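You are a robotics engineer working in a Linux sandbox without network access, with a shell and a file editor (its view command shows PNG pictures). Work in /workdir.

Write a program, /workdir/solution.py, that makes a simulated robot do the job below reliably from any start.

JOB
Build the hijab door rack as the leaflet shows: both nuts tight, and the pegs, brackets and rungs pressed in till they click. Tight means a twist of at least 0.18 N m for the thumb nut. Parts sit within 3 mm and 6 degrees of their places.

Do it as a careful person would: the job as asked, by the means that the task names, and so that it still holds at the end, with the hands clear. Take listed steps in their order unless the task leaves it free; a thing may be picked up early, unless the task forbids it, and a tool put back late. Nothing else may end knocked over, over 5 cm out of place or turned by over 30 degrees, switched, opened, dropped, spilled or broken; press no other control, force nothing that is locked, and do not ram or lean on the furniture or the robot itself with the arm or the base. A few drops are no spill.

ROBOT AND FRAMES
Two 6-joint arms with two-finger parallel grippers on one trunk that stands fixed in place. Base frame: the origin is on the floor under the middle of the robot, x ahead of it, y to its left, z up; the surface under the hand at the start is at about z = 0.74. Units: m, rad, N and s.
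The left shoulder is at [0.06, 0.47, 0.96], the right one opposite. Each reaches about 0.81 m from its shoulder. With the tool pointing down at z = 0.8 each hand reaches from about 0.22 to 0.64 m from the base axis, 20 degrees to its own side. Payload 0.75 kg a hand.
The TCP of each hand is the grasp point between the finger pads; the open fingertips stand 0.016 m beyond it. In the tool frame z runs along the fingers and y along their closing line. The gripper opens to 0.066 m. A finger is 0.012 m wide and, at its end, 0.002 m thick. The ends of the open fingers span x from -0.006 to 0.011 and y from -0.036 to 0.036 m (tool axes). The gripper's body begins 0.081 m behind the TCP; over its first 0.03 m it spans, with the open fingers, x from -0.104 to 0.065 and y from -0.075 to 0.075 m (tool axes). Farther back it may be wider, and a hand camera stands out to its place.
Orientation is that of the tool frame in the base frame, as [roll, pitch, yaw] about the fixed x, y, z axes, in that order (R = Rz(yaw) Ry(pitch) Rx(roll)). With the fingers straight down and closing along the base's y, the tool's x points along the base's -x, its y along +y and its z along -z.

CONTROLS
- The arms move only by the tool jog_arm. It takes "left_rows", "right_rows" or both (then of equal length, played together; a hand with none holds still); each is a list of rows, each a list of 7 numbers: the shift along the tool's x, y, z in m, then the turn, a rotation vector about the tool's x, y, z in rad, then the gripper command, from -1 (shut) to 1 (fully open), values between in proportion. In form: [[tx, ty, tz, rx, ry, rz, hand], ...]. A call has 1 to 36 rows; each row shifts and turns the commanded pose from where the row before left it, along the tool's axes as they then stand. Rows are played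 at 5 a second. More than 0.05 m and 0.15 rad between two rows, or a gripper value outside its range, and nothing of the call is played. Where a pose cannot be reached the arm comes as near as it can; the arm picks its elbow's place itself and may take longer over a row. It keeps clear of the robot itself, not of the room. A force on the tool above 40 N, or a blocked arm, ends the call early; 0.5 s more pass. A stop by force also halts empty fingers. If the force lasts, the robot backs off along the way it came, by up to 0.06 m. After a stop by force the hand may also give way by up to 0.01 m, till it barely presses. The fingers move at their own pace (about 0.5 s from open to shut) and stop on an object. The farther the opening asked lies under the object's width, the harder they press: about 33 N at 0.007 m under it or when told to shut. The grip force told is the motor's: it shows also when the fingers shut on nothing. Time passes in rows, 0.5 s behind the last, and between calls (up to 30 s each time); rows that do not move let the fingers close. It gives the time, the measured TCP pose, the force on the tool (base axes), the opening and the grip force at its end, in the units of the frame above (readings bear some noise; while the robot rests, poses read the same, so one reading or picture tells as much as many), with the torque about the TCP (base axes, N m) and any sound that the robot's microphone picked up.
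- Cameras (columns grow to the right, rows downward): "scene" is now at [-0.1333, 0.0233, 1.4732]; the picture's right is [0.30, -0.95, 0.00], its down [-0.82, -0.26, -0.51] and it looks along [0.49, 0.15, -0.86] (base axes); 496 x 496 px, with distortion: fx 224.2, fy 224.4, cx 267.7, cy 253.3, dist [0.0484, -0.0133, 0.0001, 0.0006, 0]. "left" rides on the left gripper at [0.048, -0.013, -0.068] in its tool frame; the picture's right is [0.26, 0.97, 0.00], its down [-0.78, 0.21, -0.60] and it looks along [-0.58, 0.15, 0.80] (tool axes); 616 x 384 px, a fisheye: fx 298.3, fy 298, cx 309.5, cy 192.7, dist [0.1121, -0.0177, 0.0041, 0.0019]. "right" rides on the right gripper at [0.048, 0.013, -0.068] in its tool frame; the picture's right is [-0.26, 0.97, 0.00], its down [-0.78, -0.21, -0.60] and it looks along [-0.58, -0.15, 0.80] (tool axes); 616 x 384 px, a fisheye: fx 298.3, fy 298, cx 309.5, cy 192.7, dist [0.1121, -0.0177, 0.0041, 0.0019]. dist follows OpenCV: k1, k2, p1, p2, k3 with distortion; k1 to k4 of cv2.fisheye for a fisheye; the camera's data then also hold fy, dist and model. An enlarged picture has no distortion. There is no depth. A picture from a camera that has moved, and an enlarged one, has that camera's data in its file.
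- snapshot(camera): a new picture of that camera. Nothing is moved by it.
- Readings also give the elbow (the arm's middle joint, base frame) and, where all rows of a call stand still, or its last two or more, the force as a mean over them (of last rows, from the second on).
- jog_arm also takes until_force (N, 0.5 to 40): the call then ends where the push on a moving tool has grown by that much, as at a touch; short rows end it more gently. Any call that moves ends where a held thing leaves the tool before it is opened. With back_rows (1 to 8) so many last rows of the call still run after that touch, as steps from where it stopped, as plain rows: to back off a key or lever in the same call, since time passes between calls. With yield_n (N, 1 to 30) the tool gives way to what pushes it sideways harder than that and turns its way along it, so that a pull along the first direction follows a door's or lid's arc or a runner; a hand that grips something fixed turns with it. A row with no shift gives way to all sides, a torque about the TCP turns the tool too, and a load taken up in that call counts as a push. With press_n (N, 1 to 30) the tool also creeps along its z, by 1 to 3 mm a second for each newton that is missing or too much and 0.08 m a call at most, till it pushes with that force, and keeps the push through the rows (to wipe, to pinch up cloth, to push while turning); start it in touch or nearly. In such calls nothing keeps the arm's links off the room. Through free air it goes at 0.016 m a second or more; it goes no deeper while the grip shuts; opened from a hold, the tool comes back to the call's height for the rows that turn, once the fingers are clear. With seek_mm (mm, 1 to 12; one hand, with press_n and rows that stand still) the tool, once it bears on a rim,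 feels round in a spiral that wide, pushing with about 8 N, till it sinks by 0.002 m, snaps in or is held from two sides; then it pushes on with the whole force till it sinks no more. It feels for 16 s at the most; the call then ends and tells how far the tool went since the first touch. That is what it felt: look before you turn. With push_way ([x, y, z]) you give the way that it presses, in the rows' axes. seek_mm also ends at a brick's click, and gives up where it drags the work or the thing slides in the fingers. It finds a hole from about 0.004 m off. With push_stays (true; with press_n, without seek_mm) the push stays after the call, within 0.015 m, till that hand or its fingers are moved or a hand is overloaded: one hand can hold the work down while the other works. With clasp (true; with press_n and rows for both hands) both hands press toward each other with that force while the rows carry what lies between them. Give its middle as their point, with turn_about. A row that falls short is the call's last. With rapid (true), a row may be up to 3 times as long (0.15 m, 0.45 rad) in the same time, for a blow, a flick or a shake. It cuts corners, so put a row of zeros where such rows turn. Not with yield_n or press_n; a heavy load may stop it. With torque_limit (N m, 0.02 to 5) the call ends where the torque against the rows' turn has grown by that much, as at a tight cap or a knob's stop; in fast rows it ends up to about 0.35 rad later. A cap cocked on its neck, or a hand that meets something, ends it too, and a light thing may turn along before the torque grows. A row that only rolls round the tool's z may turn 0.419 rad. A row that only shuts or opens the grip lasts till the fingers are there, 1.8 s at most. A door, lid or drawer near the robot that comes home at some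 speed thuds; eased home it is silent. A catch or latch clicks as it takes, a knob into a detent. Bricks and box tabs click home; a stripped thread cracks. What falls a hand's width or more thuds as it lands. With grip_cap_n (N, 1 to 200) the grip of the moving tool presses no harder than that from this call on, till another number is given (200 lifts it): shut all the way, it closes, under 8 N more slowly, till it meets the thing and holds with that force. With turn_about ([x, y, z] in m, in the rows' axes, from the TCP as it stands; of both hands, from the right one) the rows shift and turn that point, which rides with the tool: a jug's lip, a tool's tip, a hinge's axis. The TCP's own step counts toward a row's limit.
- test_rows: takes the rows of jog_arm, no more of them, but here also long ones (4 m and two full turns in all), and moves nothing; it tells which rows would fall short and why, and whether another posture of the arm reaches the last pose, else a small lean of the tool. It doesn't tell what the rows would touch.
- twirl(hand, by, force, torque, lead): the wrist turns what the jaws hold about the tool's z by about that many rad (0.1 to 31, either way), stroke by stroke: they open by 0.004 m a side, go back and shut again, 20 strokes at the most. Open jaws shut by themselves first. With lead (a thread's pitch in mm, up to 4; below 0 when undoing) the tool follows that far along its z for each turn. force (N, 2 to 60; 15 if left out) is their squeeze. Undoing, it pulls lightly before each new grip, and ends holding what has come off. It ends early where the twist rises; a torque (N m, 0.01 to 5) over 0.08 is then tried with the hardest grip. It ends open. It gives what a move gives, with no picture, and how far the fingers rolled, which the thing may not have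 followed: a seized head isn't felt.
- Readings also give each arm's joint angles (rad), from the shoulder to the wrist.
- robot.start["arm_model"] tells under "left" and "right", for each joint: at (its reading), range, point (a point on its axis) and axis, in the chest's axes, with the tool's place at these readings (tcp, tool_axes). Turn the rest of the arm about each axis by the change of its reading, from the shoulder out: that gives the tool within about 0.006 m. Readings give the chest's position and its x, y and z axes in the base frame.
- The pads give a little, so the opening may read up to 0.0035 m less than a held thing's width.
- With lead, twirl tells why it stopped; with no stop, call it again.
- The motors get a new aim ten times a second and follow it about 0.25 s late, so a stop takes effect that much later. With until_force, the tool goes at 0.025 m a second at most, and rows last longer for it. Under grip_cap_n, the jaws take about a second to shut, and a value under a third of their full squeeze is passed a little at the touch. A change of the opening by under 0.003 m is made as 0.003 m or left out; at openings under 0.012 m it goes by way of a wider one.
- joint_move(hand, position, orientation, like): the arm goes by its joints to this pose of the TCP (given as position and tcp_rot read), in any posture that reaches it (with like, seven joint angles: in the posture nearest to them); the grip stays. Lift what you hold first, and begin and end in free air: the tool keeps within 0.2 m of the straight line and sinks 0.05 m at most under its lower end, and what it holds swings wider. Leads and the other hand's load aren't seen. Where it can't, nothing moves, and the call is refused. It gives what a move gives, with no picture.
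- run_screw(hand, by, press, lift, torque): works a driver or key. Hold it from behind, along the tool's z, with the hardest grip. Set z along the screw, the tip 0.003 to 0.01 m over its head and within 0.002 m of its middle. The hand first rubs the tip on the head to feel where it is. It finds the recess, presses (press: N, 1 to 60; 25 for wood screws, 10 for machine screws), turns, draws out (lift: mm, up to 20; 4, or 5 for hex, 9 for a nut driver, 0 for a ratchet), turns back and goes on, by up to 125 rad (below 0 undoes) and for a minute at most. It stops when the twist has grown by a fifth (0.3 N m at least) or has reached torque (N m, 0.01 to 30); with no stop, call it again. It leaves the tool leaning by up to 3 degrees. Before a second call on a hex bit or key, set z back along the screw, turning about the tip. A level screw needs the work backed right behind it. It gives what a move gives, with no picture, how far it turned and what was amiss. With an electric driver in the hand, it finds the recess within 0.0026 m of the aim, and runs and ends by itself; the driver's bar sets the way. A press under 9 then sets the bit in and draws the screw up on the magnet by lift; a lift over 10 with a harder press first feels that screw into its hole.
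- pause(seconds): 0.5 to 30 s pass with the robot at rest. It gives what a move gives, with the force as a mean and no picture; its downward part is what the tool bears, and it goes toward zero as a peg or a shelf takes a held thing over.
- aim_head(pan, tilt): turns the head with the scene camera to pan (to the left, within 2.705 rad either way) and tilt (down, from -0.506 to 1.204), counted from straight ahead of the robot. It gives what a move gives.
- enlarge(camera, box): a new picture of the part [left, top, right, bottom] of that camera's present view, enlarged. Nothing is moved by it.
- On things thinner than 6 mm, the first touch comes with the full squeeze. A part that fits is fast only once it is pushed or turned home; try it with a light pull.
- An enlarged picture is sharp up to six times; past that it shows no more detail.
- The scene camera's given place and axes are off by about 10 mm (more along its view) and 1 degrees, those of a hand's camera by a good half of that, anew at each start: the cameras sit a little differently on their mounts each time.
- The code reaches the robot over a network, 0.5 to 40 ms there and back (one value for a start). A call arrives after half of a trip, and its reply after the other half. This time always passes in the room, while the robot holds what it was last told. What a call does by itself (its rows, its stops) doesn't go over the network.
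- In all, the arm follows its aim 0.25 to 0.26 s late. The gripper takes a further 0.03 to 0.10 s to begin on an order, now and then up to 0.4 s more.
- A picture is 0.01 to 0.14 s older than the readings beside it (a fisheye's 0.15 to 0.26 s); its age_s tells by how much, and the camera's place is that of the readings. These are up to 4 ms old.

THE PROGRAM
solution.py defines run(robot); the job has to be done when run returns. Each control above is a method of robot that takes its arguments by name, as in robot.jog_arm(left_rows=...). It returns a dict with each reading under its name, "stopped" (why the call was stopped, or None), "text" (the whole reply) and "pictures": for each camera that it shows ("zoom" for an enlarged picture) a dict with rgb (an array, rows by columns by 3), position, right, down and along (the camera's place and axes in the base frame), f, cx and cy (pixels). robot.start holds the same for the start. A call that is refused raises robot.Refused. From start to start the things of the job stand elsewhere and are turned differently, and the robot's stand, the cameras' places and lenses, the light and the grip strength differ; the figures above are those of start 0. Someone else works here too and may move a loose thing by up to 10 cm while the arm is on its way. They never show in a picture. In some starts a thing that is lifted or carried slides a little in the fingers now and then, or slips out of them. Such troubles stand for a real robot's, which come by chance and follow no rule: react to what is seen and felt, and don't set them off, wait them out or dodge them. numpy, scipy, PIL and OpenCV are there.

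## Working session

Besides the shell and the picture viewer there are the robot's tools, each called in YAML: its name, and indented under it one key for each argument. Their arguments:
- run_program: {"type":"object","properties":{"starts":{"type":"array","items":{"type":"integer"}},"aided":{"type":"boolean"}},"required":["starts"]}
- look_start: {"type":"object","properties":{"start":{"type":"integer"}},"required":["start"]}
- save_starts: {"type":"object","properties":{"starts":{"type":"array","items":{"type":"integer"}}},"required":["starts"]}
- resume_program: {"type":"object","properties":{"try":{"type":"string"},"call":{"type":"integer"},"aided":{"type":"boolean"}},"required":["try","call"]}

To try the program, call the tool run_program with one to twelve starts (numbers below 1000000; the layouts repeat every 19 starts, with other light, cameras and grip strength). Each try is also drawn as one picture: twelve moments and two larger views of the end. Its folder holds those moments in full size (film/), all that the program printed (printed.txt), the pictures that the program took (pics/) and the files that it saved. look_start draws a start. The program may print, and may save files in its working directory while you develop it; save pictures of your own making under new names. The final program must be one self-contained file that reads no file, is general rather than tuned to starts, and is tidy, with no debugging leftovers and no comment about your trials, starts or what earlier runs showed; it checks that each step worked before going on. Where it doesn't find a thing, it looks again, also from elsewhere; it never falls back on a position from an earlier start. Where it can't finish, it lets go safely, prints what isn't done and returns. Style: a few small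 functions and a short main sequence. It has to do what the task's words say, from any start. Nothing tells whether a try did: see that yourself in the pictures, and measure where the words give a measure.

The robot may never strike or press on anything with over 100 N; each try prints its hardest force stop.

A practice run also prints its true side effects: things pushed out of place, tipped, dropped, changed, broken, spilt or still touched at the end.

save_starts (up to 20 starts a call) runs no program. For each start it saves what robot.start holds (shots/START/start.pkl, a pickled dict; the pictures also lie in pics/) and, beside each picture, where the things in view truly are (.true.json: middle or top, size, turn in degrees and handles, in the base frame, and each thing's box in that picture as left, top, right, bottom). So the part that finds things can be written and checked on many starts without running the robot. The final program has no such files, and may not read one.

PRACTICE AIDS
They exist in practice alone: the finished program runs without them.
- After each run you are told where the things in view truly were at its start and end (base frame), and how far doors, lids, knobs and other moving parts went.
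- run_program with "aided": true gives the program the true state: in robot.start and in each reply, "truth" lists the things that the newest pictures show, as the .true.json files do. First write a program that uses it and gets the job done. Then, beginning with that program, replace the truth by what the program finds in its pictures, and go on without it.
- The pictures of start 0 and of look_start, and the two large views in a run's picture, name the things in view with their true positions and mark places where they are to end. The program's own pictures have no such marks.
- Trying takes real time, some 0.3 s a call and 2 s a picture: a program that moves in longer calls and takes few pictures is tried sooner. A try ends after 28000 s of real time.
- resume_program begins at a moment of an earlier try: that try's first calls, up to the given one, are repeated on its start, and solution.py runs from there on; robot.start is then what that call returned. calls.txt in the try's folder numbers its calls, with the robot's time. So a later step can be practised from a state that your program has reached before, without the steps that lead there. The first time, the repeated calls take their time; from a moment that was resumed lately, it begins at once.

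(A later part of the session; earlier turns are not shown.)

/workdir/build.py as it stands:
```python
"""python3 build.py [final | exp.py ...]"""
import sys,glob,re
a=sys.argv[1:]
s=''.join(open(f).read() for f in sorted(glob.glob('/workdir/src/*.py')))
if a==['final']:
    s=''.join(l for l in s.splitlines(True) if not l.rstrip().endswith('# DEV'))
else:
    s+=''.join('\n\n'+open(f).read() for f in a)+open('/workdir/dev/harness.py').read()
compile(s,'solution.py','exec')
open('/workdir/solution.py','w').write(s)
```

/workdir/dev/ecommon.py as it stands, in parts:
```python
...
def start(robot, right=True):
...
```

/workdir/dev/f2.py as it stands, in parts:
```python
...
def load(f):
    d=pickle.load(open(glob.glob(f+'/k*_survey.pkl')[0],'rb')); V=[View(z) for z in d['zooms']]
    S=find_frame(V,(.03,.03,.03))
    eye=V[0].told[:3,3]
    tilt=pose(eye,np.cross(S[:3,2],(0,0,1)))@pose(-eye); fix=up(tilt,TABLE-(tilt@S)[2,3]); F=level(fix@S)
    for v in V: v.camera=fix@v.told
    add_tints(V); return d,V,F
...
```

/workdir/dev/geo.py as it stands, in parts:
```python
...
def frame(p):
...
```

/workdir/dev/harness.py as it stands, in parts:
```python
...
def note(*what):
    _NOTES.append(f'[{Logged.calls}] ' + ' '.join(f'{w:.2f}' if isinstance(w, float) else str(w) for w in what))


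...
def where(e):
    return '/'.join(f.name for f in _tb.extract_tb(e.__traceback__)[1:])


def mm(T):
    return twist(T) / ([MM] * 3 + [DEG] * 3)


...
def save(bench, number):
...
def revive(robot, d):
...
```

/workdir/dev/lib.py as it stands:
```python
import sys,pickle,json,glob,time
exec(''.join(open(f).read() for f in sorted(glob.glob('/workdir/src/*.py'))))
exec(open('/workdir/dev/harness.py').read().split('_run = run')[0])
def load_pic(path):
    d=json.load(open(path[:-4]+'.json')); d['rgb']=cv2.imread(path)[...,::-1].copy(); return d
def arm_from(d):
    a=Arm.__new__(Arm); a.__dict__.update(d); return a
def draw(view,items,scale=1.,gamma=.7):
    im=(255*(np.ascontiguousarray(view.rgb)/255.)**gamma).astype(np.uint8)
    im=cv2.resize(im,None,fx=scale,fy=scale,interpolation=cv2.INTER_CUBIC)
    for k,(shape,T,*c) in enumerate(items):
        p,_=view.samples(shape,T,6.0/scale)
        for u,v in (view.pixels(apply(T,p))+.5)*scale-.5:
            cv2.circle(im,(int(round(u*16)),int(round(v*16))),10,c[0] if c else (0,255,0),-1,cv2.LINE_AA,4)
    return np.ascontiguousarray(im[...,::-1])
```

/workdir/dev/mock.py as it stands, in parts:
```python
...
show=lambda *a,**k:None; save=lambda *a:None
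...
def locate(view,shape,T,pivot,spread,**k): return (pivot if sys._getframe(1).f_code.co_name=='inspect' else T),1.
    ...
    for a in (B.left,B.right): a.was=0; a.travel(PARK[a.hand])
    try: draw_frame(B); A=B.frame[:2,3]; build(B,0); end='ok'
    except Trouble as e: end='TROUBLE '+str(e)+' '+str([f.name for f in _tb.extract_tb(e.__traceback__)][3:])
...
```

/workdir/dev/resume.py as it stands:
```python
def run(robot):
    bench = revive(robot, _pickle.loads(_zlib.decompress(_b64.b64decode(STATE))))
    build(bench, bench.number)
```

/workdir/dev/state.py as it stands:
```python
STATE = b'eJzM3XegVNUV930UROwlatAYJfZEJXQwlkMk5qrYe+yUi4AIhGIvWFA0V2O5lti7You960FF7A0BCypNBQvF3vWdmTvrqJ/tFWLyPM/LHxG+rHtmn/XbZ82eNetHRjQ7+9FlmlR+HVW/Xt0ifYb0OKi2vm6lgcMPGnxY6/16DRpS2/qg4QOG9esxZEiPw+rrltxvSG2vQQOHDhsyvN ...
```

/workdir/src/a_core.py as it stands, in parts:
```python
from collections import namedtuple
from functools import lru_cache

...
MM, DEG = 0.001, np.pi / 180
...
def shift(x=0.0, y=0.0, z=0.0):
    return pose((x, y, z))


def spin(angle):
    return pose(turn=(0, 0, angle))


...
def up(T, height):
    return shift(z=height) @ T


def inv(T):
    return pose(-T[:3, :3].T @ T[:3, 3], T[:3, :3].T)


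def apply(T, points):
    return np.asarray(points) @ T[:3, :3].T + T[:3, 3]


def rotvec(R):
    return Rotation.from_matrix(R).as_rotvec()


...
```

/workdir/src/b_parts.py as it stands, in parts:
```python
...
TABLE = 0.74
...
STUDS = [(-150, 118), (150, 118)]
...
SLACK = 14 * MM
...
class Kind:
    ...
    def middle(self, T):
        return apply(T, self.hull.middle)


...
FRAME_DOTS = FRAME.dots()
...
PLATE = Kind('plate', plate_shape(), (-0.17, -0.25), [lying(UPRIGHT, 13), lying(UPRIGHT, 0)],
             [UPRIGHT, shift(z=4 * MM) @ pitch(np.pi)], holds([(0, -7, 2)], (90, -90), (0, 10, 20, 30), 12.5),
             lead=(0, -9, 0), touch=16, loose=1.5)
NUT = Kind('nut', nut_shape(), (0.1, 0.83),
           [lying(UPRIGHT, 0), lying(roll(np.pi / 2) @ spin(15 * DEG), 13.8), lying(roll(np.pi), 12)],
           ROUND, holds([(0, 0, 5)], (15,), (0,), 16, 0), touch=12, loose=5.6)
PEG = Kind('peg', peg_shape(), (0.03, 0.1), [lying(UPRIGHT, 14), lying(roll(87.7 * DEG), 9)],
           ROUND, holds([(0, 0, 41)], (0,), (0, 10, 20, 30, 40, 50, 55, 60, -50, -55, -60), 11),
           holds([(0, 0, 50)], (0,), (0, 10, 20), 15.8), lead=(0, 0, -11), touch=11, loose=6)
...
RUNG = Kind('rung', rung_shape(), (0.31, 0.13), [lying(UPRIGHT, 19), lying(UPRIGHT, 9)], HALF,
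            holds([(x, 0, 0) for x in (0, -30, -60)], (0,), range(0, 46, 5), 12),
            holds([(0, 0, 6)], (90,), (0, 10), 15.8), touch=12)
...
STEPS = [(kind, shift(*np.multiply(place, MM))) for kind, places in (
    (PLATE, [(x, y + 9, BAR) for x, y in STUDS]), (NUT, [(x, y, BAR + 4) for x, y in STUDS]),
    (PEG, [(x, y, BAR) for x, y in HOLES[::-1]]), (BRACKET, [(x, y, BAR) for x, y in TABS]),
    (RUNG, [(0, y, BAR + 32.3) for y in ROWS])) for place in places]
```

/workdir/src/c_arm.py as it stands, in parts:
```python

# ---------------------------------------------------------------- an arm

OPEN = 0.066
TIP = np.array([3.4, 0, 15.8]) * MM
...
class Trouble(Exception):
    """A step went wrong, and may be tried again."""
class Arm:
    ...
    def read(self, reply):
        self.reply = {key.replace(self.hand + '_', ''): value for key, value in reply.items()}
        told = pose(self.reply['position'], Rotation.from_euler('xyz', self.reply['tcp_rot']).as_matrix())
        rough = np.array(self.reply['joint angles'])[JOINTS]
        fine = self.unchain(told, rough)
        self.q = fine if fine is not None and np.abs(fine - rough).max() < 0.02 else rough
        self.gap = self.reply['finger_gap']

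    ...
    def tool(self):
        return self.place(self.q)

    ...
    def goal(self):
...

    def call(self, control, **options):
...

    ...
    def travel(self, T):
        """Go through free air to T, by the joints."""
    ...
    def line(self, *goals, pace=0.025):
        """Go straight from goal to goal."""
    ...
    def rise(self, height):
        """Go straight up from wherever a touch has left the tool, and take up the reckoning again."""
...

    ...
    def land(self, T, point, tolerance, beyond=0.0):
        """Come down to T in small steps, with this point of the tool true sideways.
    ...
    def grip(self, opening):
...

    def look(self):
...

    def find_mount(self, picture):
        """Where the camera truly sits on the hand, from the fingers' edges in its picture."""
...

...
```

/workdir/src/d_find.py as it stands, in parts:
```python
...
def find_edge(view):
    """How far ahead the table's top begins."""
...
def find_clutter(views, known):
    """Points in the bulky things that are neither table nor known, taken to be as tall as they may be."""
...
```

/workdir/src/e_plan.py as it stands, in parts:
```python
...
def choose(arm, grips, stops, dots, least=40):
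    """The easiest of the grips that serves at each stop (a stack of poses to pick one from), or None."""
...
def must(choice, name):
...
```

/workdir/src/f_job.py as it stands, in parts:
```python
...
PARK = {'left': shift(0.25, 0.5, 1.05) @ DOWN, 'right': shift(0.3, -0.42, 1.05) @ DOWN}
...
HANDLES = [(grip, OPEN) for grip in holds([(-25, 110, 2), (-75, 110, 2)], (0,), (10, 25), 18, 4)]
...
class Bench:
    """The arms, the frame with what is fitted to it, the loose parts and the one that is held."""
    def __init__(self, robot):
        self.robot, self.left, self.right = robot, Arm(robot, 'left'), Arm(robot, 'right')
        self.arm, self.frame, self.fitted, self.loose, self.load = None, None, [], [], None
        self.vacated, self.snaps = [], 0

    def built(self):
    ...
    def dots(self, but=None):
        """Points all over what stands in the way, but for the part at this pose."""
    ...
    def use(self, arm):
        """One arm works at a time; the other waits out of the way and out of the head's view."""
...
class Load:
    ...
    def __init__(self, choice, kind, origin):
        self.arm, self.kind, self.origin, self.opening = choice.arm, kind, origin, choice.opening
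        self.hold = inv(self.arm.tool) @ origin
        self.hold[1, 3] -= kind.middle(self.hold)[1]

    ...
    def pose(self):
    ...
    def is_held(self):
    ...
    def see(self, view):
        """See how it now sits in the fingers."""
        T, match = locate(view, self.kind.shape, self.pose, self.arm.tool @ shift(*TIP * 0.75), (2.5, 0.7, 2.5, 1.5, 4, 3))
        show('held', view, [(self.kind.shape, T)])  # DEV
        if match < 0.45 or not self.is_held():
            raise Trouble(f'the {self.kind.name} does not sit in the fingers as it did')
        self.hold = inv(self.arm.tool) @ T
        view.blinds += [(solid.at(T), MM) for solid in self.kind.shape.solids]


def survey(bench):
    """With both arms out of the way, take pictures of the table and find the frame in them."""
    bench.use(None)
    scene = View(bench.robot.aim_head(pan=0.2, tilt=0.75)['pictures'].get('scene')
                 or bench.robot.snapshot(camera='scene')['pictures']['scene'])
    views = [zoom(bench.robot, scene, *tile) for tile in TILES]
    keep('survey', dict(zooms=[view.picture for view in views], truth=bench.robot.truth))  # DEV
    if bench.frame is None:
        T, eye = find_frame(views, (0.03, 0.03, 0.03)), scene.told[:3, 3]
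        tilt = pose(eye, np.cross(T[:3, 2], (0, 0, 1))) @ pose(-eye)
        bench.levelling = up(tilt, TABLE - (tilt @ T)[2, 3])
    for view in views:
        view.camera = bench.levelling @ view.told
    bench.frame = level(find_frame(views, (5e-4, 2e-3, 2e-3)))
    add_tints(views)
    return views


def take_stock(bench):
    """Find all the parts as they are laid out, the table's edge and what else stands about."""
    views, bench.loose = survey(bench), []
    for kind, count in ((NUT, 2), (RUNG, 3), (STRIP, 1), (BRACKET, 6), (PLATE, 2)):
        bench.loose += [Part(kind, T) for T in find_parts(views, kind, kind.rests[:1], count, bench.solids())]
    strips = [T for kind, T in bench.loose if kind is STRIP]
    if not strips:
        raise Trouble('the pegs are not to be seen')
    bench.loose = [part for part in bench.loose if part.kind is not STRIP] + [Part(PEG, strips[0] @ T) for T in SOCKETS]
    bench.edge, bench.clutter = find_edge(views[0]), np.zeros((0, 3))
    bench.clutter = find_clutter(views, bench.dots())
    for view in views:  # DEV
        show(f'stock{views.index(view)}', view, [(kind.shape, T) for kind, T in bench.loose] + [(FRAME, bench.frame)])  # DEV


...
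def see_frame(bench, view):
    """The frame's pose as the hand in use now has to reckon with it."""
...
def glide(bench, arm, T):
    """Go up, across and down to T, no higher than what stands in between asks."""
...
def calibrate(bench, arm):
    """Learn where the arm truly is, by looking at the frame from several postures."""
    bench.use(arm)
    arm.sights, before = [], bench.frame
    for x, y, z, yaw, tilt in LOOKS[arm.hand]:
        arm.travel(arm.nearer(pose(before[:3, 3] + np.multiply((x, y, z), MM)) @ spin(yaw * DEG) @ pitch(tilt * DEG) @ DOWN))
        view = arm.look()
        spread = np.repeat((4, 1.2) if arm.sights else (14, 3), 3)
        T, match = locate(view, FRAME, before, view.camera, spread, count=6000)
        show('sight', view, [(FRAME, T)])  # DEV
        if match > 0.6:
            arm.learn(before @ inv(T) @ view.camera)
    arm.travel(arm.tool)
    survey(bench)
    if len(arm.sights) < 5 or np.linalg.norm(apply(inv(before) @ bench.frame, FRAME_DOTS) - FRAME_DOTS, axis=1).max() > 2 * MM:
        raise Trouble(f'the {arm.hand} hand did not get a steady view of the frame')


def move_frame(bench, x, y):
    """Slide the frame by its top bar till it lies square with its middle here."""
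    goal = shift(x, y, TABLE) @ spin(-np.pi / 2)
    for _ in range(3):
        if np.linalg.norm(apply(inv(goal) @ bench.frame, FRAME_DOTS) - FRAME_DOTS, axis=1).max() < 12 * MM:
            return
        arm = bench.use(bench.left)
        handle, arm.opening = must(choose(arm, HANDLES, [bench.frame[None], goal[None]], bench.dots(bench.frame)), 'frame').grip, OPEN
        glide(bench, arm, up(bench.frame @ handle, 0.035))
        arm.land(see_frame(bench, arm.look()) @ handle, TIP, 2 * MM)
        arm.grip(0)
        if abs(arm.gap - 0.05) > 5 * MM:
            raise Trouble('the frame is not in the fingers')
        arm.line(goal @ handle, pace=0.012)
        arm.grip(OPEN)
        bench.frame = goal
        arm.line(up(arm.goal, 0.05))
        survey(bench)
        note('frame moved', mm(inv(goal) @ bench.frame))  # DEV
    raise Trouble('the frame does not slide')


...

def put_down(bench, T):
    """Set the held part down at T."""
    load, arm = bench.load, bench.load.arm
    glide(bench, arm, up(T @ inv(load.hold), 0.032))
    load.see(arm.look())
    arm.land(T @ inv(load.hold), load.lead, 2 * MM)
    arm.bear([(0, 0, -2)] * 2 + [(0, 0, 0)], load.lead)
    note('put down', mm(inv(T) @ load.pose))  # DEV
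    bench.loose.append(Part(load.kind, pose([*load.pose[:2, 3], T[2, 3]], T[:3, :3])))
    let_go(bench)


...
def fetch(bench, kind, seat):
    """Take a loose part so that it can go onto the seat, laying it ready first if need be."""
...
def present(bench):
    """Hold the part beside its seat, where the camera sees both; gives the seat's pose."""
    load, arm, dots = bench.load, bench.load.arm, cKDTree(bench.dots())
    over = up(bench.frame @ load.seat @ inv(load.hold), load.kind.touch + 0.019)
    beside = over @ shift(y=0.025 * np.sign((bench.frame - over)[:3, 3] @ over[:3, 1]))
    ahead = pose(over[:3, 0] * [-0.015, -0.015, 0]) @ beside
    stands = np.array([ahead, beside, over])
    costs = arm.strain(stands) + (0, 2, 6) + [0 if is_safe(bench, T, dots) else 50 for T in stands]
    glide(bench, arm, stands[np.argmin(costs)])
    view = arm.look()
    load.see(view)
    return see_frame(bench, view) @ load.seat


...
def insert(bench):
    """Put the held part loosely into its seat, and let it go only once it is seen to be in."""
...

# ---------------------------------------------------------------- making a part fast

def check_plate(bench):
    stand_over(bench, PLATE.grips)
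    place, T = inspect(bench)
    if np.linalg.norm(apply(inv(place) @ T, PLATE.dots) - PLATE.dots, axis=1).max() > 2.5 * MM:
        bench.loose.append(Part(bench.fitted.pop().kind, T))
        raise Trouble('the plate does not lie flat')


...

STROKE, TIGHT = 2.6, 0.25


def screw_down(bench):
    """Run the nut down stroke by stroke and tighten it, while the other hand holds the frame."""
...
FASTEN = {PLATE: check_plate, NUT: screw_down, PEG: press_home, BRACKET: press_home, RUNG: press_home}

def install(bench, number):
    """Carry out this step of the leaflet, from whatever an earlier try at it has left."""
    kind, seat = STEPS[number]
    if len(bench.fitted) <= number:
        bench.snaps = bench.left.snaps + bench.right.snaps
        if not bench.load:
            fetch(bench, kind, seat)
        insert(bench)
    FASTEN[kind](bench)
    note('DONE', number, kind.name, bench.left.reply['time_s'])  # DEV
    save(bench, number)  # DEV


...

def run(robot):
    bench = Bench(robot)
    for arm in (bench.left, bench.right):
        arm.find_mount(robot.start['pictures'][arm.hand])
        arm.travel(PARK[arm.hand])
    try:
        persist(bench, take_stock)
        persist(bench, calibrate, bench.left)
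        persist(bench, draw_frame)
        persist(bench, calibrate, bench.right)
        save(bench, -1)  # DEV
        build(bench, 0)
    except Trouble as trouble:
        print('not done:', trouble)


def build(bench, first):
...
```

```bash
cd /workdir; python3 - <<'E'
def sub(f,a,b):
    s=open(f).read(); assert s.count(a)==1,(f,a,s.count(a)); open(f,'w').write(s.replace(a,b))
def between(f,a,b,new):
    s=open(f).read(); i=s.index(a); j=s.index(b,i) if b else len(s); open(f,'w').write(s[:i]+new+s[j:])
J='src/f_job.py'
sub('src/a_core.py',"from functools","from contextlib import suppress\nfrom functools")
sub(J,"        self.vacated, self.snaps = [], 0\n","        self.levelling, self.edge, self.clutter, self.homes = None, None, np.zeros((0, 3)), None\n        self.vacated, self.snaps = [], 0\n")
sub(J,"    if bench.frame is None:\n","    if bench.levelling is None:\n")
sub(J,"""        self.hold = inv(self.arm.tool) @ origin
""","""        self.hold, self.seat = inv(self.arm.tool) @ origin, None
""")
between(J,"        T, match = locate(view, self.kind.shape, self.pose","        self.hold = inv(self.arm.tool) @ T","""        for spread in ((2.5, 0.7, 2.5, 1.5, 4, 3), (6, 1, 6, 3, 15, 10)):
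            T, match = locate(view, self.kind.shape, self.pose, self.arm.tool @ shift(*TIP * 0.75), spread)
            if match > 0.55:
                break
        show('held', view, [(self.kind.shape, T)])  # DEV
        note('held', self.kind.name, match, mm(shift(*-TIP) @ inv(self.arm.tool) @ T @ inv(self.hold) @ shift(*TIP)))  # DEV
        if match < 0.45 or not self.is_held():
            raise Trouble(f'the {self.kind.name} does not sit in the fingers as it did')
""")
sub(J,"""    bench.edge, bench.clutter = find_edge(views[0]), np.zeros((0, 3))
    bench.clutter = find_clutter(views, bench.dots())
""","""    bench.edge, bench.clutter = find_edge(views[0]), find_clutter(views, bench.dots())
""")
between(J,"def move_frame","# ------","""def frame_homes(bench):
    \"\"\"Two poses for the frame, between the parts on its left and the rungs on its right.

    At the first the left hand can stand upright over both studs; at the second the table bears all of it.
    \"\"\"
    shoulder = apply(bench.left.base, bench.left.points[1])
    y = min(T[1, 3] for kind, T in bench.loose if kind is PEG) - 0.21
    x = shoulder[0] + np.clip(np.sqrt(0.578 ** 2 - (shoulder[1] - y + STUDS[1][0] * MM) ** 2) - STUDS[1][1] * MM, 0.265, 0.33)
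    rungs = max((apply(T, kind.dots)[:, 1].max() for kind, T in bench.loose if kind is RUNG), default=y)
    places = (x, y), (max(bench.edge + 0.138, x, shoulder[0] + 0.3), min(y, rungs + 0.2))
    return [shift(*place, TABLE) @ spin(-np.pi / 2) for place in places]


def move_frame(bench, goal):
    \"\"\"Slide the frame by its top bar, unless it lies near enough to this pose.\"\"\"
    for slack in (20, 12, 12, 20):
        if apart(FRAME_DOTS, goal, bench.frame) < slack * MM:
            return
        arm = bench.use(bench.left)
        handle, arm.opening = must(choose(arm, HANDLES, [bench.frame[None], goal[None]], bench.dots(bench.frame)), 'frame').grip, OPEN
        glide(bench, arm, up(bench.frame @ handle, 0.035))
        arm.land(see_frame(bench, arm.look()) @ handle, TIP, 2 * MM)
        arm.grip(0)
        if abs(arm.gap - 0.05) > 5 * MM:
            raise Trouble('the frame is not in the fingers')
        arm.line(goal @ handle, pace=0.012)
        arm.grip(OPEN)
        bench.frame = goal
        arm.line(up(arm.goal, 0.05))
        survey(bench)
        note('frame moved', goal[:2, 3] / MM, mm(inv(goal) @ bench.frame))  # DEV
    raise Trouble('the frame does not slide')


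""")
sub(J,"np.linalg.norm(apply(inv(before) @ bench.frame, FRAME_DOTS) - FRAME_DOTS, axis=1).max() > 2 * MM","apart(FRAME_DOTS, before, bench.frame) > 2 * MM")
sub(J,"np.linalg.norm(apply(inv(place) @ T, PLATE.dots) - PLATE.dots, axis=1).max() > 2.5 * MM","apart(PLATE.dots, place, T) > 4 * MM")
sub('src/a_core.py',"def rotvec(R):","""def apart(points, A, B):
    \"\"\"How far at most these points lie at pose A from where they lie at pose B.\"\"\"
    return np.linalg.norm(apply(A, points) - apply(B, points), axis=1).max()


def rotvec(R):""")
sub(J,"STROKE, TIGHT = 2.6, 0.25\n\n\n","")
sub(J,"a part fast\n\n","a part fast\n\nSTROKE = 2.6\nTIGHT = 0.25\n\n\n")
between(J,"def install(",None,'''def get_ready(bench):
    """Find where the hands' cameras sit, and take both arms out of the head's view."""
    for arm in (bench.left, bench.right):
        arm.travel(PARK[arm.hand])
        arm.find_mount(bench.robot.start['pictures'][arm.hand])


def draw_frame(bench):
    bench.homes = frame_homes(bench)
    move_frame(bench, bench.homes[0])


def install(bench, number):
    """Carry out this step of the leaflet, from whatever an earlier try at it has left."""
    kind, seat = STEPS[number]
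    if len(bench.fitted) <= number:
        if not bench.load:
            move_frame(bench, bench.homes[kind not in (PLATE, NUT)])
            fetch(bench, kind, seat)
        bench.snaps = bench.left.snaps + bench.right.snaps
        insert(bench)
    FASTEN[kind](bench)
    note('DONE', number, kind.name, max(bench.left.reply['time_s'], bench.right.reply['time_s']))  # DEV
    save(bench, number)  # DEV


def withdraw(bench):
    """Open the hands that hold no part, lift both and take them out of the way."""
    for arm in sorted((bench.left, bench.right), key=lambda arm: arm is not bench.arm):
        arm.call('pause', seconds=0.5)
        if bench.load and not bench.load.is_held():
            bench.load = None
        if not (bench.load and bench.load.arm is arm) and arm.gap > 2 * MM:
            arm.grip(min(arm.gap + SLACK, OPEN))
        arm.rise(np.clip(TABLE + 0.12 - arm.tool[2, 3], 0.005, 0.07))
        arm.travel(PARK[arm.hand])
    bench.arm = None


def put_back(bench):
    if bench.load:
        bench.use(bench.load.arm)
        put_down(bench, bench.load.origin)


def persist(bench, step, *details):
    """Take a step. After trouble, look where the frame is and try again; now and then with a new grasp."""
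    for tries in range(8):
        try:
            if tries:
                withdraw(bench)
                survey(bench)
            if tries % 3 == 2:
                put_back(bench)
            return step(bench, *details)
        except (Trouble, bench.robot.Refused) as trouble:
            note('TROUBLE', trouble, where(trouble))  # DEV
            reason = trouble
    raise Trouble(reason)


def give_up(bench, trouble, done):
    for step in (withdraw, put_back, withdraw):
        with suppress(Trouble, bench.robot.Refused):
            step(bench)
    print(f'Stopped because {trouble}. Not done:', ', '.join(kind.name for kind, _ in STEPS[done:]))


def run(robot):
    bench, number = Bench(robot), 0
    try:
        persist(bench, get_ready)
        persist(bench, take_stock)
        persist(bench, calibrate, bench.left)
        persist(bench, draw_frame)
        persist(bench, calibrate, bench.right)
        save(bench, -1)  # DEV
        for number in range(len(STEPS)):
            persist(bench, install, number)
        persist(bench, Bench.use, None)
    except Trouble as trouble:
        give_up(bench, trouble, number)
''')
sub(J,"    load, arm, dots = bench.load, bench.load.arm, cKDTree(bench.dots())\n","    load, arm, dots = bench.load, bench.use(bench.load.arm), cKDTree(bench.dots())\n")
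sub(J,"        bench.use(bench.load.arm)\n        put_down","        put_down")
sub(J,"    load, arm = bench.load, bench.load.arm\n    glide(bench, arm, up(T @ inv(load.hold), 0.032))","    load, arm = bench.load, bench.use(bench.load.arm)\n    glide(bench, arm, up(T @ inv(load.hold), 0.032))")
open('dev/resume.py','w').write('''def run(robot):
    bench = revive(robot, _pickle.loads(_zlib.decompress(_b64.b64decode(STATE))))
    for number in range(bench.number, len(STEPS)):
        persist(bench, install, number)
    bench.use(None)
''')
sub('dev/mock.py',"A=B.frame[:2,3]; build(B,0);","A=B.frame[:2,3]; [install(B,n) for n in range(18)];")
E
grep -n "find_mount" -A5 src/c_arm.py; python3 dev/mock.py 0 15 & python3 dev/mock.py 18 6; wait
```

```text
256:    def find_mount(self, picture):
257-        """Where the camera truly sits on the hand, from the fingers' edges in its picture."""
258-        T, match = locate(View(picture, self.mount), finger_shape(self.gap), np.eye(4), np.eye(4), [4] * 3 + [0.7] * 3)
259-        self.mount = inv(T) @ self.mount
260-        return match
261-
0 25s [0.36 0.22] [0.39 0.2 ] ok plL0/0 plL1/10 SR2/20 brL1/0 SR2/20 brL1/0 SR2/20 brL0/5 brR3/25 brR2/15 brR1/5 ruL2/10 ruL6/25 ruR4/25
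18 34s [0.38 0.24] [0.39 0.22] ok plL0/0 plL1/10 SR5/35 brL1/0 SR11/48 brL1/0 SR2/20 brL0/5 SR3/20 brL0/0 brR2/15 brR1/10 ruL2/10 ruL6/25 ruR5/30
15 25s [0.33 0.17] [0.36 0.17] ok plL0/0 plL1/10 SR8/40 brL1/0 SR0/10 brL0/0 SR1/10 brL1/5 brR1/15 brR1/5 brR0/0 ruL4/20 ruR3/25 ruR2/15
6 26s [0.37 0.23] [0.39 0.21] ok plL0/0 plL1/10 SR7/40 brL1/0 SR2/20 brL1/0 SR2/20 brL1/5 brR4/25 brR2/15 brR1/10 ruL2/10 ruL5/20 ruR4/30
```

```bash
cd /workdir; python3 build.py
```

```text
(no output)
```

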